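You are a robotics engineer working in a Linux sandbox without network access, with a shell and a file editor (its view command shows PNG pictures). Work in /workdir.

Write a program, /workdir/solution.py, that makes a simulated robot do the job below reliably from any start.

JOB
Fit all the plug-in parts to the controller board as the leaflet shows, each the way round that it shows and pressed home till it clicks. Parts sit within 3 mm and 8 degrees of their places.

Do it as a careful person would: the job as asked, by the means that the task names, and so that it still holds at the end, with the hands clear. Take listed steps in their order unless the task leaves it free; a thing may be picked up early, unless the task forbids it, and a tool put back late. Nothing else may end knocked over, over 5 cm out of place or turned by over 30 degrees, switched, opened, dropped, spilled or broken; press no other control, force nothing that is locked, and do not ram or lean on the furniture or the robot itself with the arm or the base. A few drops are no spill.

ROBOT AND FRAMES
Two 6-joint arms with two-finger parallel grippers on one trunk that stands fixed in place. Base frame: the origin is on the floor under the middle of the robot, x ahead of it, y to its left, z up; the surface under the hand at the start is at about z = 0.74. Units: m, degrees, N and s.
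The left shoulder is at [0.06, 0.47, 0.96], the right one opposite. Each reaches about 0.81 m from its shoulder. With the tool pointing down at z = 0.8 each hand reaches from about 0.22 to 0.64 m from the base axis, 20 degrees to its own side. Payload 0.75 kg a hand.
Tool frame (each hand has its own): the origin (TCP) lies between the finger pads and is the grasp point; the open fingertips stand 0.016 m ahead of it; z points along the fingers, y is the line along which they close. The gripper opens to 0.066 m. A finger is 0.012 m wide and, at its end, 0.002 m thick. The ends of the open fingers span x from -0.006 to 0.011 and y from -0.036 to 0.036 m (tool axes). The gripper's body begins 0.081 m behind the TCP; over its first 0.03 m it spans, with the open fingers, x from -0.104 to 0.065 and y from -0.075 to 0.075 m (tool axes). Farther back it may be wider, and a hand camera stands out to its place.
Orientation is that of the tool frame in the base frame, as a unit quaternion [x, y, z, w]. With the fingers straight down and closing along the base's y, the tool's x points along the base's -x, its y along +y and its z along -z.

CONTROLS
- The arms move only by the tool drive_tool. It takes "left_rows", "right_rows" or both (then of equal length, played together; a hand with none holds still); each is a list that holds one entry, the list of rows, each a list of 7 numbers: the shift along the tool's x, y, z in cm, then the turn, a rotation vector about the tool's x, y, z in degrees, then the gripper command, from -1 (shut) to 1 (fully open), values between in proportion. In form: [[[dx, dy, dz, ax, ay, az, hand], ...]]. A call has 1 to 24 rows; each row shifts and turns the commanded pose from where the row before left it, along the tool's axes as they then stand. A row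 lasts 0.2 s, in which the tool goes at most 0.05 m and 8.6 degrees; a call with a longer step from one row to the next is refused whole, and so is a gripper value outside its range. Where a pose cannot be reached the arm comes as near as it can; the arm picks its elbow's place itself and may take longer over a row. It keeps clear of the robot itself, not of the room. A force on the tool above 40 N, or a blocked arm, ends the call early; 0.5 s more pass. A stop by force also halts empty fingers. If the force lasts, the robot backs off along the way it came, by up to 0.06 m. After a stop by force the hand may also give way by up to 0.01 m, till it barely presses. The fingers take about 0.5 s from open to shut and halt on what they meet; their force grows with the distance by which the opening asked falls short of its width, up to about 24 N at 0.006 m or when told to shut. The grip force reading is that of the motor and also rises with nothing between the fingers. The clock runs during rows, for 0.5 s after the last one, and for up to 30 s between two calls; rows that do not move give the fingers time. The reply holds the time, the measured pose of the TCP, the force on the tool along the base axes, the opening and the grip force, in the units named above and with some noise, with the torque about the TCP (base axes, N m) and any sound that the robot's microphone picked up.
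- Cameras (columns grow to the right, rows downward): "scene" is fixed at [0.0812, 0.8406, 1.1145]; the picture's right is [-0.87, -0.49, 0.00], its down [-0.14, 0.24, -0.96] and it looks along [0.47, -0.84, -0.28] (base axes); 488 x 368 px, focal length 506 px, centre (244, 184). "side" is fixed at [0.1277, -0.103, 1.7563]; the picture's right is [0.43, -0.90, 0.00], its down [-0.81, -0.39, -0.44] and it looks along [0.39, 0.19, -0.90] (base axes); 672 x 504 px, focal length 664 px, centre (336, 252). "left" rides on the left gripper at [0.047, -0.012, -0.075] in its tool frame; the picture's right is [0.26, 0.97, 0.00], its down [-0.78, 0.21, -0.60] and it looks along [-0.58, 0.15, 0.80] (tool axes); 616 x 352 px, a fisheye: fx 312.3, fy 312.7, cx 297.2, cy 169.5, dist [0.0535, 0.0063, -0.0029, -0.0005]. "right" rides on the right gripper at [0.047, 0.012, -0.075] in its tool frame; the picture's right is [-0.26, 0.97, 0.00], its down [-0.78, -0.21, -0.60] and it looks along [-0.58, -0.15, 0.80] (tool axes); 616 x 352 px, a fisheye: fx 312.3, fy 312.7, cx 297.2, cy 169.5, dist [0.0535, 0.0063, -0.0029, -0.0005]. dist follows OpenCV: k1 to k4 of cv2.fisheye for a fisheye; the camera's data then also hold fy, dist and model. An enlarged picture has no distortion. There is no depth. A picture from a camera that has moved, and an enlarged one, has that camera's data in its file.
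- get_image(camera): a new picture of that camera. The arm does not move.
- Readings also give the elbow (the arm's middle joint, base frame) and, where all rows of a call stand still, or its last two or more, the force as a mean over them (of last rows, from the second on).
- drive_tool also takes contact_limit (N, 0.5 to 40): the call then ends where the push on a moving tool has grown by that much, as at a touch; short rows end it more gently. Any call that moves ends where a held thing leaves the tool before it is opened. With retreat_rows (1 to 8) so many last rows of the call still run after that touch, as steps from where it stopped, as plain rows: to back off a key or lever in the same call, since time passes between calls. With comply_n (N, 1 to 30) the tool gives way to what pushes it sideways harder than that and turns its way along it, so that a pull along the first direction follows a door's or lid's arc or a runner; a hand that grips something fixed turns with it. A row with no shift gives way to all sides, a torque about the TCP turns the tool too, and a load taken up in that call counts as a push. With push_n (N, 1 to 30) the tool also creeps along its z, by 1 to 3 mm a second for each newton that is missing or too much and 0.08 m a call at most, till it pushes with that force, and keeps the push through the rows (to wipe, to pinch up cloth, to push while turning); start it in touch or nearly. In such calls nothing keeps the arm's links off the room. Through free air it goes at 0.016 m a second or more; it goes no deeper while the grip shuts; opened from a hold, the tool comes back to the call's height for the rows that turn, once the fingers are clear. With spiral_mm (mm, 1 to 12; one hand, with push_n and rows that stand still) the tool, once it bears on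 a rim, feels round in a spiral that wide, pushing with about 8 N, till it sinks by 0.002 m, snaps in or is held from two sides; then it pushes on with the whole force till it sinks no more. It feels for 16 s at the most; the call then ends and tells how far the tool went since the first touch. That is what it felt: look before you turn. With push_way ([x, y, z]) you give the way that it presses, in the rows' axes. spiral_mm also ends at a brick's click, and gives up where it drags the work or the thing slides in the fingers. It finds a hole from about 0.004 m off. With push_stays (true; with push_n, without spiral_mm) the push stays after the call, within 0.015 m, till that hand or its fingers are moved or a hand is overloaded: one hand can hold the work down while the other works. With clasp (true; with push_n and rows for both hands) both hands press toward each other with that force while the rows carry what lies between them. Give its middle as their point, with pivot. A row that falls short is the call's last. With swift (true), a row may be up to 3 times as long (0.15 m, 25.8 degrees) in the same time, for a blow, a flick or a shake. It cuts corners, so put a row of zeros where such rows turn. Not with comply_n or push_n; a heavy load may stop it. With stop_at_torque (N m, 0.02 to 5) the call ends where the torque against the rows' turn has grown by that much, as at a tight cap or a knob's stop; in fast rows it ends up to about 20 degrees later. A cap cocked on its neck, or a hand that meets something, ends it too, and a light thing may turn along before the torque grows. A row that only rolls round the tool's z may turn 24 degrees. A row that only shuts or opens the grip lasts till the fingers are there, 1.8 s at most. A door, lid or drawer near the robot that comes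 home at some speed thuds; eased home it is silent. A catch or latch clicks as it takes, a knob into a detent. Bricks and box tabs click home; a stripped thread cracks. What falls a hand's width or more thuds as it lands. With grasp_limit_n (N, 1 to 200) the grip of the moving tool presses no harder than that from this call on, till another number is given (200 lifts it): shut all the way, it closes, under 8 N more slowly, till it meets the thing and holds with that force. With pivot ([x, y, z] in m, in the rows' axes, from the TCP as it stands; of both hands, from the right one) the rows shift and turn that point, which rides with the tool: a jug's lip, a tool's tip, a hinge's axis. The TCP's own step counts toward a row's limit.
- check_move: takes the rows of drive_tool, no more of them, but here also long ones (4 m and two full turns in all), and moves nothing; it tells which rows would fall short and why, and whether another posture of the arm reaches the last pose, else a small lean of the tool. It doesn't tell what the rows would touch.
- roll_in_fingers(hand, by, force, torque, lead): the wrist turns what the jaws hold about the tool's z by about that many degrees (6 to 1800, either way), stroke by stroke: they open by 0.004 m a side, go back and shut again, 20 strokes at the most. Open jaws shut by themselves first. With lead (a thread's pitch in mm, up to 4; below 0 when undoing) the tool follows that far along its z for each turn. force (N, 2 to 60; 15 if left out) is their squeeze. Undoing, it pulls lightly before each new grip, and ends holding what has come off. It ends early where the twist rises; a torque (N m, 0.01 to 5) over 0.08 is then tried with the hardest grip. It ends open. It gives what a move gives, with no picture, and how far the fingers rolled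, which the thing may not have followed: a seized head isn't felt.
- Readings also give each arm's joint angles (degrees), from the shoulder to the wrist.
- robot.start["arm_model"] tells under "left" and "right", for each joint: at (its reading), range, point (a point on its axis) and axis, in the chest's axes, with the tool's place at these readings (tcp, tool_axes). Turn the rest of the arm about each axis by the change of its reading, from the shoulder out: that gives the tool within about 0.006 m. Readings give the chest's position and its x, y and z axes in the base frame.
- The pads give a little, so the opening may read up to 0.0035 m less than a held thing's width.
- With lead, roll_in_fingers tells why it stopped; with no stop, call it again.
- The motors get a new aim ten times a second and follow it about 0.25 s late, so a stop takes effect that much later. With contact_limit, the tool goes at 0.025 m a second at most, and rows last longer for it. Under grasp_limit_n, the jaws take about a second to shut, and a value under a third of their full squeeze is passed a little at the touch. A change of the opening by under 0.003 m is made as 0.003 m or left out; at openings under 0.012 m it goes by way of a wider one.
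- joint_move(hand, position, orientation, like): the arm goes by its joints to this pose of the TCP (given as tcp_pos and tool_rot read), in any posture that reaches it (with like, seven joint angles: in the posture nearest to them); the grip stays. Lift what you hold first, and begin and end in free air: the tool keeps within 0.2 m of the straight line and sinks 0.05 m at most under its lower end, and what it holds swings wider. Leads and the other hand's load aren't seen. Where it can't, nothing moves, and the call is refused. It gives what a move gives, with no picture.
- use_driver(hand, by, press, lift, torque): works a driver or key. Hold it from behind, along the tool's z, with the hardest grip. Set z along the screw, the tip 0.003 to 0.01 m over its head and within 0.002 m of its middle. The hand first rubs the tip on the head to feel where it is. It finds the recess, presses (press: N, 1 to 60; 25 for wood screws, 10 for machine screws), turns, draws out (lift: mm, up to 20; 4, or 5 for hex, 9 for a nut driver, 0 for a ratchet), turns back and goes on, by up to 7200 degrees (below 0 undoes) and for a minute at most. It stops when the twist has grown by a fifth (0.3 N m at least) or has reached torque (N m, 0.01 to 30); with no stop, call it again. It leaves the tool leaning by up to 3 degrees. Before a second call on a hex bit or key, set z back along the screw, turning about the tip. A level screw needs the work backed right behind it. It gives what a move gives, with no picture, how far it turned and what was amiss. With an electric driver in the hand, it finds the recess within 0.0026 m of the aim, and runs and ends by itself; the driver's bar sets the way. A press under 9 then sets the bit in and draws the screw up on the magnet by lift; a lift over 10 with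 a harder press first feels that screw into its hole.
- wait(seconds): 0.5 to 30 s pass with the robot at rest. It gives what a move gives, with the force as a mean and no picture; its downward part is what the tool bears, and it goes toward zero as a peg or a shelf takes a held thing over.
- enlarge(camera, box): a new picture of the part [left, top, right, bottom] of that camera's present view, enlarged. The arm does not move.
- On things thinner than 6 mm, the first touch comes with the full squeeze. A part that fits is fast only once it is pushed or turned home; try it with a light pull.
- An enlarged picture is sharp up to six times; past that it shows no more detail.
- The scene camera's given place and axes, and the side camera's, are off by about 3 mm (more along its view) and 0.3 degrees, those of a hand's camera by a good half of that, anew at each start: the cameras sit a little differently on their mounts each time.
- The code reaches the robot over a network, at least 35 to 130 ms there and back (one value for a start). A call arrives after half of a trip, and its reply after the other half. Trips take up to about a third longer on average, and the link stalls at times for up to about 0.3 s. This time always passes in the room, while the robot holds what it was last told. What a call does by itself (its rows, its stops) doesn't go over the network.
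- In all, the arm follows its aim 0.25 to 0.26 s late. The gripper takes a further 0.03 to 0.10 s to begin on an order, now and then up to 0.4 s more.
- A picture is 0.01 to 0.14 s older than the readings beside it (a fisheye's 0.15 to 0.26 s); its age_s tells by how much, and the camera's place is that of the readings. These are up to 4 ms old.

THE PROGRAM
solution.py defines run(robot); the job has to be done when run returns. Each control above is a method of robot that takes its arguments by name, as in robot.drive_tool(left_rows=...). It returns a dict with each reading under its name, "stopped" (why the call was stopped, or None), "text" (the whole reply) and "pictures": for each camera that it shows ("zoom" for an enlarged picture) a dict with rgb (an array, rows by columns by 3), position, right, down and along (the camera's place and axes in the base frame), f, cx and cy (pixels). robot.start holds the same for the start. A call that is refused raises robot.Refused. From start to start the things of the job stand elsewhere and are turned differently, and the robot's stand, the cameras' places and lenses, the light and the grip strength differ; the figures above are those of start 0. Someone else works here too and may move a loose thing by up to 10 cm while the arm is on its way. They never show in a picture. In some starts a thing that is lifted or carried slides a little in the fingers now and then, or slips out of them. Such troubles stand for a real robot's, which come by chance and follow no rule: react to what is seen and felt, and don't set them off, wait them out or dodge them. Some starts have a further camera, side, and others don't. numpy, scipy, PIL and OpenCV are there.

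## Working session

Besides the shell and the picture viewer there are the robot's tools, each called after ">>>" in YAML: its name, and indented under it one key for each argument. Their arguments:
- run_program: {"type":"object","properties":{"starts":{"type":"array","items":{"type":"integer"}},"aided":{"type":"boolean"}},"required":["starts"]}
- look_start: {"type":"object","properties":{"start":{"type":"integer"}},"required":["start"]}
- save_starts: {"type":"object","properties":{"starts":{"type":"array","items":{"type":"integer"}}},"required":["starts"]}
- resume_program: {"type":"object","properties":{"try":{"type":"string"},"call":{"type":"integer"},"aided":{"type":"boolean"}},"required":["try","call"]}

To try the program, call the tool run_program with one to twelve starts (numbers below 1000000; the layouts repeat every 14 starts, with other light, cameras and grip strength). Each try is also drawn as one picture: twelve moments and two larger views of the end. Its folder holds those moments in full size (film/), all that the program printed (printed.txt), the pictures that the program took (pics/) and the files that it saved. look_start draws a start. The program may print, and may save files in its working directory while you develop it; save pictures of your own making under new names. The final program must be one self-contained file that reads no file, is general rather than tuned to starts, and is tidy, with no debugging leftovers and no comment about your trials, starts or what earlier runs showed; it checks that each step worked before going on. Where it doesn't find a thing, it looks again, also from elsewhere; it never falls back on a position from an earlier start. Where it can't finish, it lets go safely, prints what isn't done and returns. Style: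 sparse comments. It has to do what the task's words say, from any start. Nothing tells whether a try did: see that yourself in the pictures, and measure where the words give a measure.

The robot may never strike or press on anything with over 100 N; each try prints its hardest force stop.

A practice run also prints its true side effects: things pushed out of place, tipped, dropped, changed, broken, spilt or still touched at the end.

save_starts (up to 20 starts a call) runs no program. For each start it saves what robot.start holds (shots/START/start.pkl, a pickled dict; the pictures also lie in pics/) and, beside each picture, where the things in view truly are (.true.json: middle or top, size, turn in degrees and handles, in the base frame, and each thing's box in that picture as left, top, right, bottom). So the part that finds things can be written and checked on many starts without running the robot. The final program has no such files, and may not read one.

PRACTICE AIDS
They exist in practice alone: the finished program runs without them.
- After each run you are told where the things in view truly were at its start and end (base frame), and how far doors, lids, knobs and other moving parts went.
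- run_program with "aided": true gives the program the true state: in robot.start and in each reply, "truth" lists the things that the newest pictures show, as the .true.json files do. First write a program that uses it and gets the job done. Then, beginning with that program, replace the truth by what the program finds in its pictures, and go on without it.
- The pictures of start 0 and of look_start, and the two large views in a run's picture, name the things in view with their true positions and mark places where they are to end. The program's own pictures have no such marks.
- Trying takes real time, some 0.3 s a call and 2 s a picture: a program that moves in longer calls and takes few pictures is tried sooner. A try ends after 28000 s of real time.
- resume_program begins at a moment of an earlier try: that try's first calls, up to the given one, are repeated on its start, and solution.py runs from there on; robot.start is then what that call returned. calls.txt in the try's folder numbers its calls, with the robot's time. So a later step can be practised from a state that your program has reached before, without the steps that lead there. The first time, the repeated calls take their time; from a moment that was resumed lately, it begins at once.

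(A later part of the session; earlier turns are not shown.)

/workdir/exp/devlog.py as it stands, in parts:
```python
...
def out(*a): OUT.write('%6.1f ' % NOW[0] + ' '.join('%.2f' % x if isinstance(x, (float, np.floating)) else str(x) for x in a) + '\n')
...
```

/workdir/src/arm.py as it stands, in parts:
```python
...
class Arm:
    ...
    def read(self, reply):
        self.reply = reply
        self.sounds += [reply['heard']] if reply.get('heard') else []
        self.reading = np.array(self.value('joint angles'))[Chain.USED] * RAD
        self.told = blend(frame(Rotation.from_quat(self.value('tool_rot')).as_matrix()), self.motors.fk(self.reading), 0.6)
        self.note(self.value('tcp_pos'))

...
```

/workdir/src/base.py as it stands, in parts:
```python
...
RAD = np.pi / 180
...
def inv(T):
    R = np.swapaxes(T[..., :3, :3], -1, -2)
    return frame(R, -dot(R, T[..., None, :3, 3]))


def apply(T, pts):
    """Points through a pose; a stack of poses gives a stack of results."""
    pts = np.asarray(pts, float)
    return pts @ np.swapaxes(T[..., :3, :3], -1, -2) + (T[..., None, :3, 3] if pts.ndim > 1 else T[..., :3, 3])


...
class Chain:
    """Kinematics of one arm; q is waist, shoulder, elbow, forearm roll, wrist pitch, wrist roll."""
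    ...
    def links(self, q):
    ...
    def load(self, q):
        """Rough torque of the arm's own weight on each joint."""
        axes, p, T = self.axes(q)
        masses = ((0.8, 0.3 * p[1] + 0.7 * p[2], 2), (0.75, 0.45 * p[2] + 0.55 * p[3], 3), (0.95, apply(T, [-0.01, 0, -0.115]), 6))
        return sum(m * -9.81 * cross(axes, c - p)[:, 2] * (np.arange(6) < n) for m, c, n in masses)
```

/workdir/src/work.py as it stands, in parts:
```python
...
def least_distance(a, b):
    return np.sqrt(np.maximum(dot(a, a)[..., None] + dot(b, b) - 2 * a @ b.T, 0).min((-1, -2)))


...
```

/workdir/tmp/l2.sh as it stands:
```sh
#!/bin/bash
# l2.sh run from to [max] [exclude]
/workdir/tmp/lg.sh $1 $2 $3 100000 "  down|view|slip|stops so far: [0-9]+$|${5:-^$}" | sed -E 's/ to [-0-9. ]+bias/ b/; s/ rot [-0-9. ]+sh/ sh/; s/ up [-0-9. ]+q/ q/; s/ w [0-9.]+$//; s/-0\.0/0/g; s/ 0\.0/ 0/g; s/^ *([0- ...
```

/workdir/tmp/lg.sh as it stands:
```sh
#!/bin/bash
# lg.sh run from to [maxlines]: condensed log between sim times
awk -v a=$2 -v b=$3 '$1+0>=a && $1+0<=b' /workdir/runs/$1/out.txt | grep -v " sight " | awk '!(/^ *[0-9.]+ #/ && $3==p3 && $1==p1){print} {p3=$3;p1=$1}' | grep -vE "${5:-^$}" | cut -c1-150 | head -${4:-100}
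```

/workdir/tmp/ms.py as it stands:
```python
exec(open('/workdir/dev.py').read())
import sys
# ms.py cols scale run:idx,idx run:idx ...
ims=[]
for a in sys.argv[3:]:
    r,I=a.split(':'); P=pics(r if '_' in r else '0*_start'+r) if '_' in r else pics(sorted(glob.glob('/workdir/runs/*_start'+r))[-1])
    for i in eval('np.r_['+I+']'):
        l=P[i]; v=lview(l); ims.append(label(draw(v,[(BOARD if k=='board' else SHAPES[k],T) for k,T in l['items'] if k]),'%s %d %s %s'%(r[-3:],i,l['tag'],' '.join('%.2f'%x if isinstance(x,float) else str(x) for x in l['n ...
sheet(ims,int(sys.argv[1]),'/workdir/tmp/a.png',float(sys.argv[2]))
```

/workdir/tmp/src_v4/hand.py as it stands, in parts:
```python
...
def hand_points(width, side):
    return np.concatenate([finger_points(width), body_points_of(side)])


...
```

```bash
cd /workdir; cat tmp/s1.py; awk '$1>=1100 && $1<=1160' runs/031_start303/out.txt | grep -v slip | cut -c1-150 | head -50
```

```text
import glob,re,sys,numpy as np
np.set_printoptions(precision=2,suppress=True,linewidth=170)
R=[]
for r in sorted(glob.glob('/workdir/runs/%s_*'%sys.argv[1])):
    kind=None;last=None;q=None;n=0
    for s in open(r+'/out.txt'):
        w=s.split()
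        if len(w)<3: continue
        if w[1]=='=====': kind=' '.join(w[2:w.index('cpu')])
        if w[1]=='insert': q=list(map(float,w[6:12])); arm=w[2]; tilt=float(w[4]); n=0
        if w[1]=='down' and 'rot' in w: last=list(map(float,w[2:5])); n+=1
        elif w[1]=='step' and last is not None:
            i=w.index('miss'); m=list(map(float,w[i+1:i+4])); R.append((r[-3:],kind,arm,float(w[0]),last+m+q+[tilt,n])); last=None; n=0
A=np.array([x[4] for x in R]); d=A[:,3:5]-A[:,:2]
print(len(A),'down',A[:,:3].mean(0),A[:,:3].std(0),'n',A[:,-1].mean(),'shift',d.mean(0),d.std(0))
for k in sorted(set(x[1].split()[-1] for x in R)):
    for a in ('left','right'):
        m=np.array([x[1].split()[-1]==k and x[2]==a for x in R])
        if m.any(): print(k,a,m.sum(),'shift',d[m].mean(0),d[m].std(0),'z',A[m,5].mean().round(1),A[m,5].std().round(1),'n %.1f'%A[m,-1].mean())
for name,c in (('sh',7),('el',8),('wp',10),('tilt',12),('dz',2),('dr',0)):
    o=np.argsort(A[:,c]); print(name,[ '%.1f:%.2f±%.2f'%(A[i,c].mean(),d[i,0].mean(),d[i,0].std()) for i in np.array_split(o,6)])
1106.4 sight left 0.57 467 0.3 0.1 -0.4 0.2 0.1 0.0
1106.4 sight right 0.44 621 -0.3 0.3 0.1 0.1 0.1 -0.1
1106.4 #109 held left 0.59 0.76 118 3.3 -1.4 1.1 -6.8 -9.8 -0.4 w 18.40
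1106.4 #110 held right 0.59 0.76 118 3.3 -1.4 1.1 -6.8 -9.8 -0.4 w 18.40
1109.3 direct left inf
1109.3 stop 6.88 across 17.09
1117.2 #111 held left 0.60 0.77 76 -0.3 0.4 -1.9 4.9 0.2 0.0 w 18.40
1121.3 down 0.8 -1.2 0.3 -0.0 -0.3 -0.3
1126.3 spot heat sink 349.5 -1.4 748.6 True 0.74 0.70 0.69 0.59 0.57 0.40
1150.2 #112 part left heat sink 0.71 0.85 428 -26
1150.2 #113 part left heat sink 0.71 0.85 428 -26
1150.2 #114 part right heat sink 0.71 0.85 428 -26
1150.2 pick left 4.0 right inf
1150.2 pick left 5.5 right inf
1150.2 pick left 4.0 right 6.5
1150.2 grasp left 19.30 tilt 47.69 in part 48.00 up -0.0 -0.0 1.0 q 41.4 45.8 92.6 74.2 42.5 -120.8
```

```bash
cd /workdir; cat > tmp/s2.py <<'E'
import glob,re,sys,numpy as np
np.set_printoptions(precision=2,suppress=True,linewidth=170)
# landings grouped per drive_in
G=[]
for r in sorted(glob.glob('/workdir/runs/%s_*'%sys.argv[1])):
    cur=None;downs=[]
    for s in open(r+'/out.txt'):
        w=s.split()
        if len(w)<3: continue
        if w[1]=='=====': kind=w[w.index('cpu')-1]
        if w[1].startswith('#'): cur=None; downs=[]
        if w[1]=='down' and 'rot' in w: downs.append(list(map(float,w[2:5]+w[10:13])))
        elif w[1]=='step' and w[2]=='7':
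            i=w.index('miss'); m=list(map(float,w[i+1:i+4]))
            if downs:
                if cur is None: cur=[]; G.append((r[-3:],kind,cur))
                cur.append(dict(d=np.array(downs),m=[m])); downs=[]
            elif cur: cur[-1]['m'].append(m)
        elif w[1]=='step' and cur: cur[-1]['ok']=1
P=np.array([[*a['m'][0][:2],*a['d'][-1,3:5],*b['m'][0][:2],*b['d'][-1,3:5],*b['d'][-1,:2]] for _,_,c in G for a,b in zip(c,c[1:])])
print(len(G),len(P))
for k,n in ((0,'rad'),(1,'side')):
    a=P[:,k]-P[:,2+k]; b=P[:,4+k]-P[:,6+k]
    print(n,'corr miss',np.corrcoef(P[:,k],P[:,4+k])[0,1].round(2),'corr miss-bias',np.corrcoef(a,b)[0,1].round(2),'sd diff',(a-b).std().round(2),'sd miss',P[:,4+k].std().round(2))
    A=np.c_[P[:,k],P[:,6+k]-P[:,2+k],P[:,8+k],np.ones(len(P))]; x=np.linalg.lstsq(A,P[:,4+k],rcond=None)[0]; print('  fit prev,dbias,resid,1',x,(P[:,4+k]-A@x).std())
L=[l for _,_,c in G for l in c]
M=np.array([l['m'][0] for l in L]); ok=np.array(['ok' in l for l in L]); n=np.array([len(l['m']) for l in L])
print('mean',M.mean(0),'sd',M.std(0),'ok',ok.mean(),'steps',n.mean())
for lo,hi in ((-9,-1.5),(-1.5,-1),(-1,-.5),(-.5,0),(0,.3),(.3,.6),(.6,9)):
    m=(M[:,0]>=lo)&(M[:,0]<hi); s=m&(np.abs(M[:,1])<.45); print(lo,hi,m.sum(),ok[m].mean().round(2),'side ok',s.sum(),ok[s].mean().round(2))
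D=np.array([[*l['d'][0,:2],*l['d'][-1,:2],len(l['d'])] for _,_,c in G for l in c[:1]]); print('first down',D.mean(0),D.std(0))
import itertools
for _,k,c in G[10:14]:
    for l in c: print(k,[tuple(x) for x in l['d'][:,[0,1,3,4]].tolist()],l['m'],'ok' in l)
    print()
E
python3 tmp/s2.py 031 | cut -c1-260
```

```text
131 162
rad corr miss 0.33 corr miss-bias 0.8 sd diff 1.15 sd miss 1.0
  fit prev,dbias,resid,1 [ 0.47  0.2  -0.53  0.11] 0.8851951714682086
side corr miss 0.66 corr miss-bias 0.9 sd diff 1.14 sd miss 0.83
  fit prev,dbias,resid,1 [ 0.31 -0.    0.62 -0.04] 0.48409034246596144
mean [ 0.19 -0.05  4.58] sd [0.88 0.81 2.54] ok 0.3412969283276451 steps 1.6791808873720135
-9 -1.5 6 0.33 side ok 1 0.0
-1.5 -1 1 0.0 side ok 0 nan
-1 -0.5 21 0.43 side ok 8 0.75
-0.5 0 71 0.54 side ok 39 0.79
0 0.3 54 0.65 side ok 43 0.79
0.3 0.6 58 0.24 side ok 28 0.36
0.6 9 82 0.02 side ok 58 0.0
first down [ 0.26  0.05  0.02 -0.02  4.54] [1.39 1.79 0.64 0.62 2.18]
sink [(1.0, 0.4, 0.0, 0.0), (1.5, 0.7, -0.9, -0.3), (-1.2, 1.2, -1.8, -0.8), (-0.1, 0.4, -1.2, -1.4)] [[0.5, 0.5, 2.7]] False
sink [(0.4, -0.6, -1.2, -1.4), (-1.1, 1.3, -1.6, -0.8), (-0.4, 1.0, -0.9, -1.6), (0.0, 0.7, -0.7, -2.1), (0.0, 0.8, -0.7, -2.5), (-0.2, 0.7, -0.8, -2.9), (-0.2, 0.4, -0.7, -3.2)] [[0.4, 0.2, 2.5]] False
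sink [(1.1, -0.6, -0.7, -3.2), (-1.0, 0.4, -1.6, -2.7), (-0.7, 0.4, -1.0, -2.9), (-0.6, 0.4, -0.6, -3.1)] [[-0.1, -0.1, 2.6], [-0.2, -0.1, 2.6], [0.4, -0.2, 2.4]] True

processor [(-0.1, -1.7, 0.0, 0.0), (-0.3, 0.1, 0.1, 1.5)] [[0.0, -0.3, 4.5]] True

regulator [(0.1, -1.3, 0.0, 0.0), (1.5, -0.7, -0.1, 1.1), (-0.3, 0.9, -1.1, 1.6), (-0.1, 0.6, -0.9, 1.2), (0.5, 0.5, -0.9, 0.9)] [[0.2, 0.4, 4.8]] True

fuse [(1.9, 0.6, 0.0, 0.0), (-1.1, -0.7, -1.6, -0.5), (0.0, 0.4, -1.0, -0.0)] [[0.2, 0.7, 6.8]] False
fuse [(-0.9, 0.5, -1.0, -0.0), (0.1, -0.6, -0.2, -0.4), (0.5, -0.1, -0.3, -0.1)] [[0.2, 0.0, 6.5]] True
/workdir/tmp/s2.py:30: RuntimeWarning: Mean of empty slice.
  m=(M[:,0]>=lo)&(M[:,0]<hi); s=m&(np.abs(M[:,1])<.45); print(lo,hi,m.sum(),ok[m].mean().round(2),'side ok',s.sum(),ok[s].mean().round(2))
numpy/_core/_methods.py:144: RuntimeWarning: invalid value encountered in scalar divide
  ret = ret.dtype.type(ret / rcount)
```

```bash
cd /workdir; cp -r src tmp/src_v5; grep -h -E "RESYNC|robot's body" runs/031_*/out.txt runs/029*/out.txt | cut -c1-130 | head -40; python3 - <<'E'
exec(open('dev.py').read())
S=pickle.load(open('shots/0/start.pkl','rb'))
ch={n:Chain(S['arm_model'][n],np.array(S['chest position'])) for n in ('left','right')}
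print(ch['left'].l1,ch['left'].l2,ch['left'].l3,ch['left'].limits.T/RAD)
for n,q in (('right',[40.2,38.6,135.9,142.7,84.1,63.8]),('left',[46.1,27.6,138.0,153.0,64.4,56.0])):
    e,w,T=ch[n].links(np.array(q)*RAD); print(e,w,T[:3,3],T[:3,2],T[:3,0])
E
```

```text
1724.7 TEXT right right hand out of reach, approached as far as the arm can: row 1 (row 1: the arm would meet the robot's body; sh
1724.7 RESYNC right 63.82 26.60 40.2 38.6 135.9 142.7 84.1 63.8
1748.7 RESYNC right 59.95 26.21 39.8 38.6 135.7 142.1 83.9 63.4
  81.5 RESYNC left 12.16 1.16 44.4 49.9 51.0 -0.5 63.9 71.3
  98.8 RESYNC left 9.25 0.70 29.2 58.2 44.2 31.0 57.0 -121.8
 437.6 RESYNC left 9.55 0.78 39.1 64.4 38.9 -11.3 24.7 13.5
2000.2 RESYNC left 13.09 1.46 24.6 -15.0 123.6 0.0 71.4 -4.0
2091.5 RESYNC left 10.31 1.39 34.6 50.3 63.6 -28.9 47.5 -98.5
2659.2 RESYNC right 11.33 1.76 51.7 53.3 57.0 18.3 72.2 76.5
4308.8 RESYNC left 10.73 0.25 24.6 -15.0 123.6 0.0 71.4 -4.0
4313.5 RESYNC right 9.13 1.09 58.5 42.0 78.3 -0.4 45.9 -0.9
4934.0 RESYNC left 9.73 1.36 57.6 48.6 62.5 0.4 68.1 146.4
1957.4 RESYNC right 12.03 2.42 24.6 -15.0 123.6 0.0 71.4 -4.1
1977.4 RESYNC right 7.00 2.98 24.6 -15.0 123.6 0.0 71.4 -4.1
3579.2 RESYNC left 9.33 1.55 42.5 42.6 72.6 5.3 56.0 -69.0
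 935.6 RESYNC left 15.50 0.64 65.9 36.8 106.6 -109.5 28.3 135.3
1804.6 RESYNC right 10.59 1.48 57.6 44.4 74.3 0.2 44.4 -4.6
3038.7 RESYNC left 34.92 16.17 46.1 27.6 138.0 153.0 64.4 56.0
3220.6 RESYNC right 17.00 3.35 53.1 44.0 112.8 160.0 66.2 87.1
4025.2 RESYNC left 9.36 1.14 38.1 57.5 44.2 18.1 41.2 -29.3
 417.3 RESYNC left 2.57 3.41 35.6 48.9 52.7 -0.7 62.5 46.1
 176.5 RESYNC left 11.14 0.94 50.1 46.6 59.9 5.0 58.6 155.9
 360.7 TEXT left left hand out of reach, approached as far as the arm can: row 24 (row 24: the arm would meet the robot's body; sh
 361.6 RESYNC left 43.08 4.20 78.1 43.0 87.4 -56.3 54.4 -65.7
 362.3 !! left None stopped (left hand): the arm was blocked (hand on the robot's body); the commanded pose is now the measured on
 431.2 TEXT right right hand out of reach, approached as far as the arm can: row 4 (row 4: the arm would meet the robot's body; sh
 433.1 TEXT right right hand out of reach, approached as far as the arm can: row 1 (row 1: the arm would meet the robot's body; sh
 443.7 RESYNC right 10.94 0.37 24.6 -15.1 123.7 0.0 71.5 -4.0
 464.6 TEXT right right hand out of reach, approached as far as the arm can: row 14 (row 14: the arm would meet the robot's body; 
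 464.6 RESYNC right 31.42 23.26 70.0 23.2 123.3 -64.1 41.3 -53.8
 474.1 RESYNC right 57.64 23.13 24.6 -15.1 123.7 0.0 71.5 -4.0
 501.0 TEXT right right hand out of reach, approached as far as the arm can: row 4 (row 4: the arm would meet the robot's body; sh
 503.0 TEXT right right hand out of reach, approached as far as the arm can: row 1 (row 1: the arm would meet the robot's body; sh
 516.0 RESYNC right 11.64 0.75 49.7 36.7 89.6 0.2 73.5 1.6
 539.3 TEXT right right hand out of reach, approached as far as the arm can: row 2 (row 2: the arm would meet the robot's body; sh
 541.2 TEXT right right hand out of reach, approached as far as the arm can: row 1 (row 1: the arm would meet the robot's body; sh
 551.8 RESYNC right 20.32 0.54 24.6 -15.1 123.7 0.0 71.5 -4.0
 573.2 TEXT right right hand out of reach, approached as far as the arm can: row 13 (row 13: the arm would meet the robot's body; 
 573.2 RESYNC right 41.54 29.69 72.1 24.5 124.2 -69.5 44.1 -47.0
 582.8 RESYNC right 69.34 28.97 24.6 -15.1 123.7 0.0 71.5 -4.0
0.3059061457375448 0.29997458225656387 0.1997417082133824 [[-175. -104.    2. -175. -105. -175.]
 [ 175.   70.  178.  175.  126.  175.]]
[ 0.2386 -0.3192  1.1573] [ 0.2606 -0.3007  0.8587] [ 0.3045 -0.1059  0.8534] [ 0.22    0.9751 -0.0265] [ 0.8516 -0.1788  0.4927]
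[0.1931 0.3317 1.1983] [0.2448 0.2779 0.9077] [0.3086 0.0937 0.8641] [ 0.3192 -0.9221 -0.2187] [0.7636 0.1136 0.6356]
```

```bash
cd /workdir; python3 - <<'E'
exec(open('dev.py').read())
S=pickle.load(open('shots/0/start.pkl','rb'))
ch={n:Chain(S['arm_model'][n],np.array(S['chest position'])) for n in ('left','right')}
for n,q in (('right',[40.2,38.6,135.9,142.7,84.1,63.8]),('left',[46.1,27.6,138.0,153.0,64.4,56.0]),('right',[53.1,44.0,112.8,160.0,66.2,87.1]),('right',[70.0,23.2,123.3,-64.1,41.3,-53.8]),('left',[78.1,43.0,87.4,-56.3,54.4,-65.7]),('left',[65.9,36.8,106.6,-109.5,28.3,135.3])):
    e,w,T=ch[n].links(np.array(q)*RAD); P=apply(T,hand_points(.03,1 if n=='left' else -1)); print(w,P[P[:,0].argmin()],P[P[:,2].argmin()], 'fore',least_distance(P[:-40][apply(inv(T),P[:-40])[:,2]>-.145],np.linspace(e,w,10)))
E
sed -n '/the arm would meet/p' runs/031_start303/out.txt | head -3; ls runs/031_start303/film | head -30
```

```text
 927.7 TEXT left left hand out of reach, approached as far as the arm can: row 3 (row 3: the arm would meet the other arm; short by 0.013 m and 1.0 degrees)
00_0s.png
01_88s.png
02_239s.png
03_468s.png
04_805s.png
05_1102s.png
06_1697s.png
07_2327s.png
08_2871s.png
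09_3360s.png
10_4135s.png
11_4689s.pngTraceback (most recent call last):
  File "<stdin>", line 5, in <module>
NameError: name 'least_distance' is not defined
```

View /workdir/start0/pics/000_side.png

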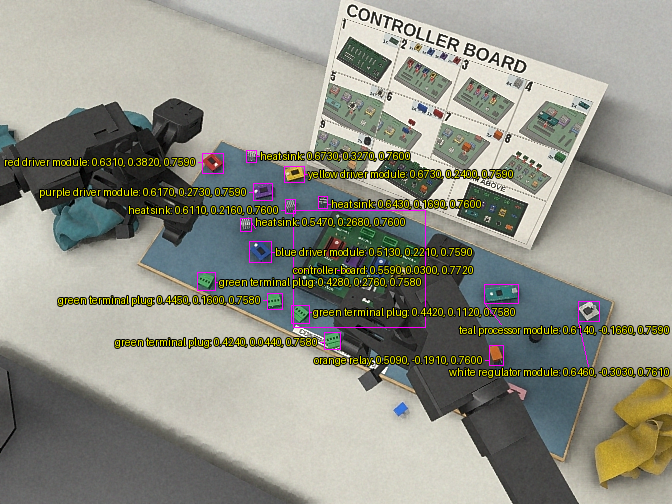

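```bash
cd /workdir; python3 - <<'E'
import glob
for r in sorted(glob.glob('runs/031_*')):
    L=open(r+'/out.txt').read().split('\n'); last=None
    for i,s in enumerate(L):
        w=s.split()
        if len(w)>6 and w[2]=='part' and w[0]!=last:
            last=w[0]; e,sc,ev,rv=map(float,w[-4:])
            if (sc<0.8 or ev<110) and (sc>0.42):
                nx=[x.split()[1] if 'SETBACK' not in x else x[15:40] for x in L[i+3:i+40] if len(x.split())>1 and x.split()[1] in('spot','grip','SETBACK','SURVEY','RESULT')][:1]
                print(r[-3:],w[1],' '.join(w[4:-4]),'e %.2f col %.2f sc %.2f ev %d rv %d'%(e,2*(sc-e),sc,ev,rv),nx)
E
```

```text
295 #21 red driver e 0.17 col 0.52 sc 0.43 ev 16 rv 215 ['spot']
295 #99 heat sink e 0.30 col 0.34 sc 0.47 ev 73 rv 364 ['spot']
295 #113 heat sink e 0.53 col 0.24 sc 0.65 ev 248 rv -21 ['grip']
295 #137 heat sink e 0.31 col 0.38 sc 0.50 ev 85 rv 371 ['spot']
295 #156 heat sink e 0.47 col 0.20 sc 0.57 ev 211 rv -43 ['grip']
295 #162 heat sink e 0.56 col 0.36 sc 0.74 ev 271 rv -26 ['grip']
295 #179 processor e 0.40 col 0.66 sc 0.73 ev 334 rv 0 ['grip']
295 #351 plug e 0.47 col 0.64 sc 0.79 ev 192 rv 0 ['grip']
298 #93 blue driver e 0.42 col 0.70 sc 0.77 ev 290 rv 26 ['grip']
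298 #149 heat sink e 0.65 col 0.26 sc 0.78 ev 347 rv -36 ['grip']
298 #175 heat sink e 0.30 col 0.28 sc 0.44 ev 64 rv 334 ['spot']
298 #213 heat sink e 0.57 col 0.36 sc 0.75 ev 300 rv -10 ['grip']
298 #266 regulator e 0.57 col 0.30 sc 0.72 ev 226 rv 83 ['grip']
298 #383 plug e 0.33 col 0.64 sc 0.65 ev 107 rv 0 ['no way to take it']
300 #58 heat sink e 0.32 col 0.32 sc 0.48 ev 75 rv 367 ['spot']
300 #66 heat sink e 0.58 col 0.38 sc 0.77 ev 317 rv -7 ['grip']
300 #116 heat sink e 0.44 col 0.42 sc 0.65 ev 195 rv -11 ['grip']
301 #148 heat sink e 0.29 col 0.50 sc 0.54 ev 32 rv 34 ['spot']
301 #156 heat sink e 0.28 col 0.52 sc 0.54 ev 37 rv 13 ['spot']
301 #160 heat sink e 0.34 col 0.50 sc 0.59 ev 32 rv 31 ['spot']
301 #224 heat sink e 0.37 col 0.54 sc 0.64 ev 33 rv 38 ['spot']
301 #228 heat sink e 0.28 col 0.48 sc 0.52 ev 31 rv 36 ['spot']
301 #252 processor e 0.42 col 0.60 sc 0.72 ev 343 rv 0 ['the fingers did not get t']
301 #262 processor e 0.41 col 0.68 sc 0.75 ev 403 rv 0 ['grip']
301 #375 blue fuse e 0.49 col 0.56 sc 0.77 ev 17 rv 0 ['no way to take it']
301 #550 knob e 0.56 col 0.54 sc 0.83 ev 33 rv 11 ['it is no longer there']
301 #554 knob e 0.41 col 0.58 sc 0.70 ev 68 rv 21 ['no way to take it']
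303 #164 heat sink e 0.59 col 0.38 sc 0.78 ev 335 rv -2 ['grip']
303 #191 processor e 0.33 col 0.46 sc 0.56 ev 142 rv 0 ['grip']
303 #216 regulator e 0.60 col 0.30 sc 0.75 ev 228 rv 87 ['grip']
305 #37 red driver e 0.30 col 0.38 sc 0.49 ev 84 rv -21 ['grip']
305 #43 red driver e 0.32 col 0.34 sc 0.49 ev 80 rv -20 ['grip']
305 #132 red driver e 0.16 col 0.54 sc 0.43 ev 10 rv 162 ['spot']
```

```bash
cd /workdir; for s in 305 301 298; do grep -B6 "SETBACK the fingers did not cl" runs/031_start$s/out.txt | grep -E "grip|settled|held|offer|hover|grasp" | awk '!a[$1 $2]++' | cut -c1-120 | head -12; echo; done; tmp/l2.sh 031_start298 1295 2000 50 'sight|survey|step|pick|hover|part '
```

```text
3768.8 #368 held left 0.68 1.08 82 0.1 1.4 -1.2 -3.9 -0.1 -0.4 w 17.80
3768.8 #369 held right 0.68 1.08 82 0.1 1.4 -1.2 -3.9 -0.1 -0.4 w 17.80
3768.8 offer 1.17 0.6 0.0 0.3 -0.0 -0.0 0.0
3776.3 settled 8.68 5.9 0.1 -6.1 0.9 0.6 0.6
3778.5 grip 5.00 0.00
3976.7 #384 held left 0.71 1.10 78 0.0 -0.8 -0.1 -5.6 -1.0 -1.2 w 17.80
3976.7 #385 held right 0.71 1.10 78 0.0 -0.8 -0.1 -5.6 -1.0 -1.2 w 17.80
3976.7 offer 1.27 0.0 -0.0 0.0 0.0 -0.0 0.0
3984.4 settled 9.66 6.3 -5.0 -4.8 1.5 0.4 0.8
3986.6 grip 5.00 0.00
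4020.4 #386 held left 0.75 1.12 74 -0.0 1.7 -0.0 5.9 0.3 0.3 w 17.80
4020.4 #387 held right 0.75 1.12 74 -0.0 1.7 -0.0 5.9 0.3 0.3 w 17.80

3683.7 grasp left 23.36 tilt 35.89 in part 36.00 up -0.0 -0.0 1.0 q 70.3 63.3 49.5 -32.9 84.0 121.2
3699.1 #444 hover left 0.57 0.92 0.7 -0.6 0.0 0.0 -0.0 0.0
3706.6 settled 1.37 -0.2 1.3 0.5 -0.1 0.1 -0.0
3708.7 grip 23.36 11.00

1956.9 #170 held left 0.71 0.85 117 1.5 0.0 0.3 0.2 0.3 1.9 w 12.90
1956.9 #171 held right 0.71 0.85 117 1.5 0.0 0.3 0.2 0.3 1.9 w 12.90
1956.9 offer 0.89 -0.0 -0.0 0.1 0.1 -0.1 0.0
1965.1 settled 1.35 1.0 -0.8 -0.2 0.0 0.2 0.3
1972.1 grip 14.00 18.20

1328 settled 0.67 0.3 -0.7 0.3 -0.5 0.2 0.1
1330 grip 19.06 17.90
1332 #123 held left 0.78 0.99 102 0.1 0.2 0.4 0.1 0.4 0.3
1332 direct left 2.54
1335 insert left tilt 44.42 q 36.8 62.6 45.9 19.6 30.0 152.7
1351 #124 held left 0.75 0.91 193 -0.9 1.7 0.2 1.1 0.1 -0.3
1397 #126 held left 0.40 0.56 59 -2.1 1.3 -0.7 6.8 6.2 1.4
1397 after False -2.9 1.9 2.9 8.0 6.0 0.5
1402 #128 held left 0.42 0.60 53 0.2 0.5 -1.3 1.2 -1.6 0.4
1406 direct left inf
1406 stop 5.78 across 17.09
1418 #130 held left 0.29 0.45 13 1.5 -3.2 -0.4 -14.8 -4.9 0
1426 down 1.1 -2.2 -3.3 0.2 -0.4 -0.5
1431 spot heat sink 451.3 221.0 762.7 True 0.93 0.91 0.89 0.86 0.84 0.75
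1459 settled 1.30 0.3 -0.8 -1.0 -0.3 -0.1 0
1462 grip 19.06 18.20
1468 #135 held left 0.64 0.85 69 -2.6 1.1 -1.3 3.2 9.8 -0.5
1468 direct left 6.89
1468 stop 5.74 across 17.08
1480 #136 held left 0.61 0.78 57 2.0 -0.7 2.6 4.2 -3.0 0.6
1484 down -0.3 0.8 2.4 0.5 0.7 -0.1
1489 spot heat sink 348.6 -1.2 751.1 True 0.93 0.91 0.89 0.86 0.80 0.75
1532 settled 0.91 -0.6 0.4 -0.4 -0.2 -0.3 -0.3
1534 grip 19.30 18.20
1536 #141 held left 0.42 0.57 20 -2.1 0.5 -3.2 18.2 18.4 0.1
1536 direct left inf
1536 stop inf across 16.93
1565 #142 held left 0.82 0.93 126 1.2 0.4 2.5 -7.7 -18.7 -45.2
1570 direct left inf
1570 stop 6.20 across 15.63
1586 #144 held left 0.77 0.91 60 -0.7 0.2 -0.5 0.1 5.0 0.9
1590 down 0.7 -1.6 0.7 -0.4 -0.3 -0.5
1595 spot heat sink 347.7 -1.1 750.0 True 0.93 0.91 0.89 0.86 0.80 0.75
1641 settled 3.55 0.7 -2.9 2.0 -0.1 -0.1 0.2
1641 SETBACK the fingers did not get to it
1650 spot heat sink 347.3 -1.9 748.2 True 0.93 0.92 0.91 0.89 0.86 0.80
1693 settled 1.31 0.4 1.0 0.6 -0.4 0 0.2
1695 grip 19.30 18.20
1698 #153 held left 0.74 0.91 82 -1.3 1.0 -0.6 -1.0 -1.0 -0.3
1698 direct left 07
1703 insert left tilt 46.36 q 39.6 60.5 50.0 1.3 23.9 -2.0
1717 #154 held left 0.66 0.87 169 0.1 1.0 0.7 1.0 0.7 0.2
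1781 #156 held left 0.74 0.92 184 -0.2 -0.4 0.7 0.2 0.8 -2.2
1781 after False 0.8 1.4 3.8 3.2 0.3 -2.5
1785 #158 held left 0.66 0.87 165 0.2 0.4 -0.2 -0.2 -0.2 0
1844 #160 held left 0.71 0.88 161 -0.4 -0.7 4.4 -1.8 -1.4 -9.9
1844 after False 0 0.7 2.0 2.5 -1.4 -10.4
1849 #162 held left 0.68 0.90 164 0.1 0.3 -0.2 -0.4 -0.4 -0.2
1888 #164 held left 0.54 0.69 99 0.4 -3.4 0.1 -3.3 -8.7 -6.8
1888 after False 1.0 -2.9 2.0 1.0 -8.7 -8.1
```

```bash
cd /workdir; cat > tmp/s3.py <<'E'
import glob,sys,collections,numpy as np
T=collections.defaultdict(list)
for r in sorted(glob.glob('/workdir/runs/%s_*'%sys.argv[1])):
    for s in open(r+'/out.txt'):
        w=s.split()
        if len(w)<3: continue
        if w[1]=='=====': kind=w[w.index('cpu')-1]
        if w[1]=='grip': g=float(w[2])
        if w[1]=='insert': q=list(map(float,w[6:12])); tilt=float(w[4])
        if w[1]=='after':
            face=round(g,1) in (23,30,25,14,22,16,12,19,5,18,51.7)
            v=list(map(float,w[3:9])); 
            T[kind,'face%d'%g if face else 'edge'].append('C' if w[2]=='True' else '%s%d'%('e' if np.hypot(*v[:2])<1.4 and v[2]<5 and np.hypot(*v[3:5])<9 and abs(v[5])<5 else 'x',q[1]))
for k in sorted(T): print(k,' '.join(T[k]))
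E
python3 tmp/s3.py 031; python3 tmp/s3.py 029
```

```text
('driver', 'edge') x69 x69 C x58 C C C C C C
('driver', 'face23') e54 C e62 x62 e62 C C e58
('driver', 'face30') C x61 C C C C C x62 x62 C x57 C C C
('fuse', 'edge') x59 x59 x59 x59
('fuse', 'face19') e60 C x51 x51 x51 x51 e52 x55 x55 x55 C x63 C x56 e56 x62 x62 x62 C
('fuse', 'face5') x69
('knob', 'face18') C C
('plug', 'edge') x66 C C
('plug', 'face12') C C
('plug', 'face22') C C C C
('processor', 'edge') x61 C
('processor', 'face23') C
('processor', 'face51') C C C
('regulator', 'edge') C
('regulator', 'face25') e63 C C
('relay', 'edge') x67 x67 x68 x68 x68
('relay', 'face16') C C
('sink', 'edge') e55 x62 x60 x60 x60 e56 x56 C e55 x60 C x62 e62 e62 x67 e57 C C x58 e58 e58
('sink', 'face14') C e59 e56 C C e49 x50 e50 e50 x50 e47 e47 x47 x47 C e57 C e64 C C C
('driver', 'face23') x60 x56 C C
('driver', 'face30') C
('plug', 'face22') C C
('sink', 'edge') C
('sink', 'face14') e46 C C
```

```bash
cd /workdir; tmp/l2.sh 031_start295 2330 2480 60 'sight|survey|pick|hover|part '; tmp/l2.sh 031_start298 3290 3500 44 'sight|survey|pick|hover|part '
```

```text
2336 #209 held right 0.55 0.89 43 0.8 0.6 -1.0 1.1 1.4 0.7
2336 after False 0.2 -0.3 4.3 2.3 2.1 0.5
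2362 #211 examine right 0.72 1.10 0 -0.3 4.5 2.7 2.8 1.0
2362 poke right tilt 35.00 q 34.5 56.4 53.0 11.3 36.5 160.9
2378 step 7 b 0 0 miss -1.4 2.0 5.5 F 1.8 0.2 7.5 sh 56.0
2379 step 11 b 0.6 -0.8 miss 1.6 2.4 5.5 F -2.6 0.5 9.9 sh 57.3
2380 step 15 b -0.1 -1.8 miss 0.9 4.4 4.9 F 4.7 1.1 12.5 sh 57.0
2381 step 19 b -0.4 -3.5 miss -0.1 6.9 3.7 F 0.4 2.1 17.1 sh 57.9
2403 #214 examine right 0.72 1.09 0.5 -0.3 4.0 6.4 -12.6 -0.8
2420 settled 0.14 -0.1 0.1 0 0.1 -0.1 0.3
2422 grip 19.15 18.20
2427 #218 held right 0.55 0.91 42 0.8 -0.8 1.2 -9.4 -0.6 -2.1
2427 direct right 2.62
2429 insert right tilt 35.37 q 40.2 59.7 47.9 -19.5 40.7 36.5
2440 #219 held right 0.55 0.92 59 0.6 -0.9 -0.9 3.1 -0.8 1.4
2444 step 7 b 0 0 miss 0.2 0.6 6.0 F -7.4 0.2 8.0 sh 58.5
2456 step 7 b 1.3 0 miss 0.6 0.4 6.0 F -2.4 1.7 11.0 sh 59.0
2457 step 7 b 1.0 -0.2 miss 0.6 0.4 6.0 F -2.0 0.2 9.8 sh 58.7
2459 step 7 b 0.5 -0.7 miss 0.6 0.4 6.1 F -0.2 0.2 8.0 sh 58.5
2460 step 7 b 0 -1.1 miss 0.6 0.3 6.0 F 0.8 1.6 10.1 sh 58.4
2472 step 7 b 1.6 0 miss 1.0 -0.3 8.1 F -8.7 -0.2 9.1 sh 59.0
3290 #283 held right 0.54 0.90 74 -0.1 1.2 0.3 3.6 0.6 -0.1
3308 step 7 b -0.6 0 miss 0.1 0.1 5.9 F -1.6 0.2 6.3 sh 49.7
3309 step 11 b -0.5 0 miss 0.3 0.1 5.4 F -2.6 -0.4 12.8 sh 50.3
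3311 step 15 b -0.6 0 miss 0.3 0.1 3.3 F 0.5 0.9 12.2 sh 50.7
3312 step 19 b -0.7 -0.1 miss 0.3 -0.1 3.1 F 2.7 -0.1 18.2 sh 51.5
3313 step 23 b -0.9 0 miss -0.4 -0.4 1.3 F 2.4 -1.2 19.4 sh 52.1
3314 step 27 b -0.7 0.2 miss -0.5 -0.9 -1.9 F -2.9 -2.1 24.5 sh 52.9
3316 step 30 b -0.5 0.5 miss -0.5 -0.9 -1.9 F -6.3 -1.2 28.6 sh 53.4
3326 #285 held right 0.55 0.88 60 -0.4 2.8 5.6 10.8 -0.3 0.6
3326 after False 0 0.9 3.5 11.3 0.2 -0.4
3335 #287 held right 0.50 0.84 65 0.4 -0.4 -0.2 -1.0 -0.1 0.6
3353 step 7 b -0.1 0 miss 0.3 -1.0 9.1 F 5.5 -2.2 3.5 sh 49.6
3372 step 7 b -2.3 0 miss -0.4 0.3 8.9 F -1.1 -0.1 4.9 sh 50.1
3373 step 7 b -2.3 0 miss -0.4 0.1 8.7 F 3.6 -1.1 6.0 sh 50.2
3375 step 7 b -2.2 0.1 miss -0.4 0.1 8.4 F 3.1 -1.3 5.1 sh 50.2
3376 step 11 b -2.2 0.2 miss -0.3 0.7 7.1 F 1.7 -0.5 8.7 sh 50.6
3377 step 15 b -2.0 -0.1 miss -0.5 1.0 6.1 F -4.0 -0.2 13.7 sh 51.2
3378 step 19 b -1.8 -0.5 miss -0.2 0.4 5.3 F -2.4 -0.3 15.6 sh 51.9
3386 #289 held right 0.49 0.81 52 0.1 1.3 0.2 6.4 -1.2 -0.1
3386 after False 0 0.6 5.6 6.8 -0.6 -0.7
3395 #291 held right 0.54 0.89 69 0 -0.7 -0.1 -1.3 1.5 0.3
3413 step 7 b -0.1 0 miss -0.7 -4.3 9.3 F 2.1 -1.1 6.2 sh 51.4
3432 step 7 b -0.1 0 miss -0.7 -3.7 8.6 F 5.5 -1.9 3.1 sh 49.9
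3451 step 7 b -0.1 0 miss -0.2 -4.5 9.0 F 4.8 -1.7 3.3 sh 50.3
3470 step 7 b -0.1 0 miss -0.4 -4.2 8.5 F 6.6 -1.9 2.6 sh 50.0
3477 #293 held right 0.51 0.83 60 -0.2 -0.3 0.3 0.1 0.3 -0.4
3477 after False 3.3 -4.8 9.6 0.7 0.2 -1.2
3481 SETBACK it does not go in
3491 direct right 3.27
3493 insert right tilt 23.40 q 37.3 52.1 60.5 22.7 55.2 -67.1
3494 TIGHT left -13.67 least 10.45
```

```bash
cd /workdir; awk '$1>=3386 && $1<=3435' runs/031_start298/out.txt | grep -vE "slip|sight" | cut -c1-130; awk '$1>=3200 && $1<=3291' runs/031_start298/out.txt | grep -E "insert|grasp|direct|view" | cut -c1-130; python3 tmp/ms.py 4 0.55 298:285,286,291,292
```

```text
3386.1 #289 held right 0.49 0.81 52 0.1 1.3 0.2 6.4 -1.2 -0.1 w 17.90
3386.1 #290 held left 0.49 0.81 52 0.1 1.3 0.2 6.4 -1.2 -0.1 w 17.90
3386.1 after False -0.0 0.6 5.6 6.8 -0.6 -0.7
3395.3 #291 held right 0.54 0.89 69 -0.0 -0.7 -0.1 -1.3 1.5 0.3 w 17.90
3395.3 #292 held left 0.54 0.89 69 -0.0 -0.7 -0.1 -1.3 1.5 0.3 w 17.90
3398.2   down 0.9 -4.3 2.6 rot 0.3 -0.1 -1.2 bias 0.0 0.0 0.0 0.0 0.0 0.0
3400.2   down -0.4 -3.8 1.5 rot 0.4 -0.1 -1.0 bias -0.8 3.6 -2.2 -0.2 0.1 0.6
3402.3   down 0.7 -3.9 1.5 rot 0.2 -0.3 -0.6 bias -0.2 5.6 -3.1 -0.4 0.1 1.0
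3404.3   down 0.9 -4.3 1.6 rot -0.1 -0.0 -0.6 bias -0.1 5.7 -3.8 -0.5 0.2 1.0
3406.3   down 1.2 -4.7 1.7 rot -0.1 -0.1 -0.3 bias -0.1 5.7 -4.0 -0.4 0.3 1.0
3408.3   down 3.0 -4.0 2.0 rot 0.1 0.0 -0.2 bias -0.1 5.7 -4.0 -0.4 0.3 1.0
3410.3   down 2.3 -3.9 0.6 rot 0.0 -0.0 -0.6 bias -0.1 5.7 -4.0 -0.4 0.3 1.0
3412.4   down -0.7 -4.2 1.5 rot -0.0 0.3 -0.3 bias -0.1 5.7 -4.0 -0.5 0.3 1.0
3413.6   step 7 to -0.6 -0.4 bias -0.1 -0.0 miss -0.7 -4.3 9.3 F 2.1 -1.1 6.2 rot 0.1 0.1 -0.4 sh 51.4
3417.1   down 1.9 -4.4 2.0 rot -0.3 -0.1 -0.3 bias -0.1 5.7 -4.0 -0.5 0.2 1.0
3419.1   down 1.2 -4.2 1.3 rot -0.1 -0.2 -0.4 bias -0.1 5.7 -4.0 -0.3 0.2 1.0
3421.1   down 0.7 -3.6 1.0 rot 0.2 0.2 -0.3 bias -0.1 5.7 -4.0 -0.3 0.3 1.0
3423.2   down 1.7 -4.3 1.3 rot -0.1 -0.0 -0.3 bias -0.1 5.7 -4.0 -0.4 0.2 1.0
3425.2   down 1.8 -3.9 0.9 rot 0.1 -0.2 -0.4 bias -0.1 5.7 -4.0 -0.3 0.2 1.0
3427.2   down 0.7 -3.7 1.1 rot 0.2 0.0 -0.2 bias -0.1 5.7 -4.0 -0.4 0.3 1.0
3429.2   down 0.6 -4.0 0.6 rot 0.1 0.1 -0.4 bias -0.1 5.7 -4.0 -0.5 0.3 1.0
3431.3   down 1.9 -4.3 0.5 rot -0.0 -0.1 -0.4 bias -0.1 5.7 -4.0 -0.5 0.3 1.0
3432.5   step 7 to -0.6 -0.4 bias -0.1 -0.0 miss -0.7 -3.7 8.6 F 5.5 -1.9 3.1 rot 0.2 0.3 -0.6 sh 49.9
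3203.9 grasp right 19.00 tilt 34.08 in part 56.00 up -0.0 -1.0 -0.0 q 50.1 26.9 133.2 -98.8 25.7 -37.0
3235.2 direct right 4.51
3242.0 insert right tilt 51.70 q 29.2 51.0 74.4 65.6 51.0 -109.2
3243.8 view left far 0.15 cost 1.36 ray 0.7 -0.3 -0.7
```

View /workdir/tmp/a.png

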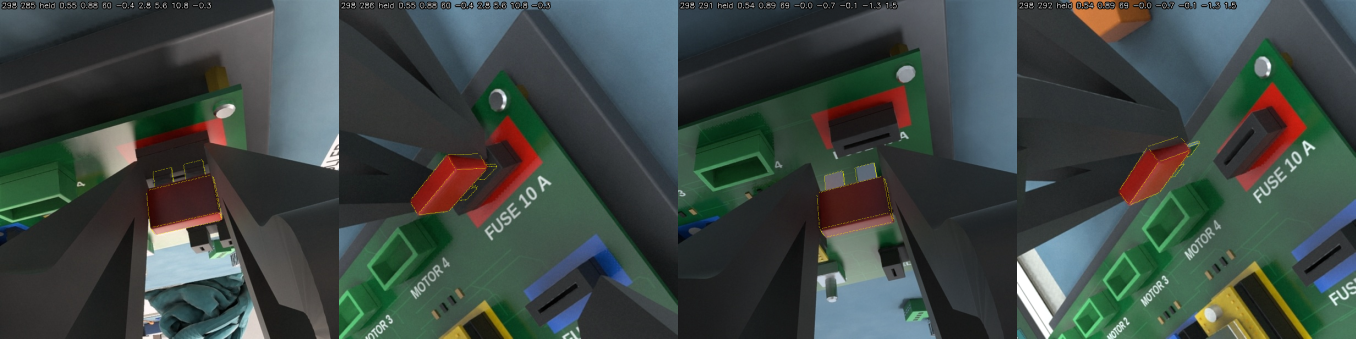

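```bash
cd /workdir; cat > tmp/s4.py <<'E'
import glob,sys,collections,numpy as np
T=collections.defaultdict(list)
for r in sorted(glob.glob('/workdir/runs/%s_*'%sys.argv[1])):
    st=[];poke=False
    for s in open(r+'/out.txt'):
        w=s.split()
        if len(w)<3: continue
        if w[1]=='=====': kind=w[w.index('cpu')-1]
        if w[1]=='grip': g=float(w[2])
        if w[1] in('insert','poke'): st=[]; poke=w[1]=='poke'
        if w[1]=='step':
            i=w.index('miss'); f=int(w[2])
            if f==7: st=[]
            st.append((f,float(w[i+3]),np.hypot(float(w[i+1]),float(w[i+2]))))
        if poke and (w[1] in('RESULT','SETBACK') or w[1].startswith('#')):
            T[kind,'poke'].append('%s@%s '%(r[-3:],w[0][:-2])+' '.join('%.1f'%x[1] for x in st)+' off %.1f..%.1f'%(st[0][2],st[-1][2])+' -> '+' '.join(w[4:5]+w[5:12] if w[1][0]=='#' else w[1:2])); poke=False
        if w[1]=='after':
            face=round(g,1) in (23,30,25,14,22,16,12,19,5,18,51.7)
            v=list(map(float,w[3:9]))
            T[kind,'face%d'%g if face else 'edge'].append(('C ' if w[2]=='True' else '  ')+('noland' if len(st)<2 else ' '.join('%.1f'%x[1] for x in st))+('' if w[2]=='True' or len(st)<2 else ' => off %.1f h %.1f tilt %.0f turn %.0f'%(np.hypot(*v[:2]),v[2],np.hypot(*v[3:5]),abs(v[5])))); st=[]
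for k in sorted(T):
    if len(sys.argv)<3 or k[0] in sys.argv[2:]:
        print(k,'noland',sum('noland' in x for x in T[k])); print('   '+'\n   '.join(x for x in T[k] if 'noland' not in x))
E
python3 tmp/s4.py 031 fuse sink relay plug
```

```text
('fuse', 'edge') noland 3
     7.9 7.8 7.9 => off 9.4 h 11.5 tilt 8 turn 0
('fuse', 'face19') noland 1
     6.5 6.1 5.2 => off 0.4 h 4.3 tilt 3 turn 0
   C 6.6 5.8 4.7 4.5 1.9
     6.3 5.0 3.6 3.5 2.4 -2.1 => off 1.1 h 2.2 tilt 12 turn 0
     5.9 5.4 3.3 3.1 1.3 -1.9 -1.9 => off 0.9 h 3.5 tilt 11 turn 0
     8.4 7.1 6.1 5.3 => off 0.6 h 5.6 tilt 7 turn 1
     5.2 4.2 3.6 3.5 2.0 2.0 1.9 => off 1.3 h 2.5 tilt 8 turn 0
     7.3 6.3 5.5 => off 0.6 h 5.8 tilt 11 turn 1
     7.5 6.4 6.0 => off 0.5 h 5.5 tilt 6 turn 0
     6.9 6.2 5.8 3.5 2.2 -3.3 => off 1.6 h 2.4 tilt 16 turn 0
   C 5.5 4.1 2.7 0.4
     6.9 6.8 6.2 => off 1.9 h 6.8 tilt 13 turn 0
   C 6.6 4.9 2.9 2.2 2.0 -1.1
     6.1 6.0 5.9 => off 0.8 h 6.2 tilt 3 turn 0
     6.8 6.7 5.2 => off 0.7 h 3.6 tilt 3 turn 0
     7.6 7.6 7.6 => off 1.3 h 7.4 tilt 3 turn 0
     6.6 5.9 5.7 => off 1.0 h 5.2 tilt 8 turn 1
     7.4 7.2 7.3 7.4 => off 1.8 h 6.8 tilt 3 turn 1
   C 6.8 6.1 4.5 2.4 0.9
('fuse', 'face5') noland 0
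     5.2 4.0 2.3 -0.8 -0.7 -0.8 -0.8 => off 0.9 h 2.6 tilt 12 turn 0
('fuse', 'poke') noland 0
   295@2403 5.5 5.5 4.9 3.7 off 2.4..6.9 -> 0.72 1.09 0.5 -0.3 4.0 6.4 -12.6 -0.8
   298@3605 3.3 3.4 3.0 0.9 off 2.3..2.1 -> 0.67 1.06 -0.4 0.3 0.1 1.0 0.3 0.0
   303@2654 4.6 4.6 4.5 4.6 0.8 off 1.0..2.7 -> 0.70 1.07 -0.4 0.3 -0.1 1.5 0.6 -0.1
('plug', 'edge') noland 0
     5.8 5.2 5.1 => off 2.5 h 7.2 tilt 12 turn 6
   C 2.8 0.8 0.6 0.5 -0.5 -0.7
   C 3.7 2.2 2.2 1.6
('plug', 'face12') noland 0
   C 1.9 1.4 1.3 0.2
   C 0.9 0.6 -0.3
('plug', 'face22') noland 0
   C 2.7 1.2 0.3
   C 2.5 1.4 1.3 0.1
   C 1.4 0.7 0.6 0.4 -0.5
   C 1.0 0.7 0.7 -0.6
('relay', 'edge') noland 1
     7.4 7.2 7.0 => off 3.0 h 12.3 tilt 6 turn 44
     7.3 7.1 7.0 => off 7.2 h 15.4 tilt 1 turn 3
     6.7 6.5 6.5 => off 1.9 h 9.7 tilt 1 turn 0
     6.5 6.1 6.0 5.9 => off 2.6 h 7.9 tilt 3 turn 7
('relay', 'face16') noland 0
   C 5.1 4.7 3.9 3.1 -0.4
   C 5.3 5.2 4.2 3.7 0.1
('sink', 'edge') noland 9
     1.4 1.2 1.2 0.8 -4.8 => off 0.7 h 1.8 tilt 6 turn 3
     2.2 2.5 2.1 0.2 -1.5 -3.4 => off 0.7 h 2.0 tilt 3 turn 10
     2.7 2.6 2.4 2.2 1.9 1.7 0.8 => off 3.1 h 2.0 tilt 9 turn 8
     2.1 1.8 1.6 -1.6 -3.2 => off 0.9 h 3.5 tilt 6 turn 1
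   C 2.2 2.0 1.7 1.3 -0.1
     2.3 2.2 2.1 2.0 1.2 0.7 -0.0 => off 3.0 h 1.6 tilt 3 turn 7
   C 1.6 1.5 1.2 0.1
     2.0 1.5 1.1 -4.6 => off 0.8 h 1.5 tilt 4 turn 0
     0.9 0.8 0.9 -0.9 -4.7 => off 1.0 h 1.8 tilt 6 turn 0
     2.8 2.6 2.2 -0.8 -2.1 => off 6.5 h 1.7 tilt 22 turn 9
   C 1.7 1.4 1.3 -0.2 -3.5
   C 1.9 1.4 1.2 0.6 -4.5
('sink', 'face14') noland 12
   C 0.8 0.7 0.6 0.1 -0.8
     1.1 0.7 0.6 -0.7 -3.9 => off 1.2 h 2.1 tilt 8 turn 1
   C 2.4 2.1 1.9 0.2
   C 1.0 0.4 0.1
   C 1.5 1.1 0.8 0.4 -1.6
   C 1.2 0.6 0.7 -0.5
   C 2.1 2.0 2.0 1.7 0.3
   C 1.1 1.0 1.0 -0.2
   C 1.9 1.8 1.7 1.5 -0.2
('sink', 'poke') noland 0
   295@1474 2.4 1.8 1.3 0.9 -0.1 off 0.7..0.4 -> 0.72 0.93 0.2 0.1 0.0 -0.1 -0.1 0.6
   295@1660 1.8 1.6 1.4 1.2 0.1 off 0.9..1.1 -> 0.65 0.88 0.2 0.1 -0.0 0.0 -0.2 -0.9
   298@2592 3.0 2.7 1.2 off 1.3..0.9 -> 0.60 0.82 -0.3 0.4 0.9 -1.9 -0.8 0.7
   300@1197 2.2 1.5 1.3 1.3 -0.0 off 1.3..1.4 -> 0.60 0.80 -2.2 0.4 0.0 1.0 7.8 0.7
   305@2525 2.7 2.7 2.0 1.7 0.9 0.7 0.3 off 2.3..2.4 -> 0.60 0.85 0.3 0.1 -0.1 0.4 -1.3 -1.5
```

```bash
cd /workdir; awk '$1>=3745 && $1<=3782' runs/031_start305/out.txt | grep -vE "slip|sight" | cut -c1-200; grep -h "settled" runs/031*/out.txt | awk '$3>2.2{n++} END{print n, NR}'; grep -h -A3 "offer" runs/031*/out.txt | grep -E "settled" | awk '{printf "%s ", $3}'; grep -c "other arm" runs/031*/out.txt; python3 tmp/ms.py 4 0.55 305:368,369,384,385
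```

```text
3745.0 grip 19.00 17.80
3748.9 #367 held left 0.71 1.04 47 0.1 -1.2 1.2 3.3 -0.1 0.6 w 17.80
3748.9 direct left inf
3748.9 stop inf across 16.67
3768.8 #368 held left 0.68 1.08 82 0.1 1.4 -1.2 -3.9 -0.1 -0.4 w 17.80
3768.8 #369 held right 0.68 1.08 82 0.1 1.4 -1.2 -3.9 -0.1 -0.4 w 17.80
3768.8 offer 1.17 0.6 0.0 0.3 -0.0 -0.0 0.0
3776.3 settled 8.68 5.9 0.1 -6.1 0.9 0.6 0.6
3778.5 grip 5.00 0.00
3779.7 SETBACK the fingers did not close on it
28 216
0.73 2.04 0.81 0.27 1.35 0.94 0.99 0.92 0.35 0.74 0.51 0.98 2.54 0.74 0.83 0.75 1.14 0.91 0.76 1.84 0.65 1.97 0.76 0.46 0.85 0.97 0.83 0.87 0.83 0.44 0.79 1.80 0.54 1.01 0.89 0.56 0.26 0.87 8.68 0.51 1.40 9.66 7.89 0.96 0.36 0.50 1.15 0.97 0.65 1.90 runs/031_start295/out.txt:0
runs/031_start298/out.txt:0
runs/031_start300/out.txt:0
runs/031_start301/out.txt:0
runs/031_start303/out.txt:1
runs/031_start305/out.txt:0
```

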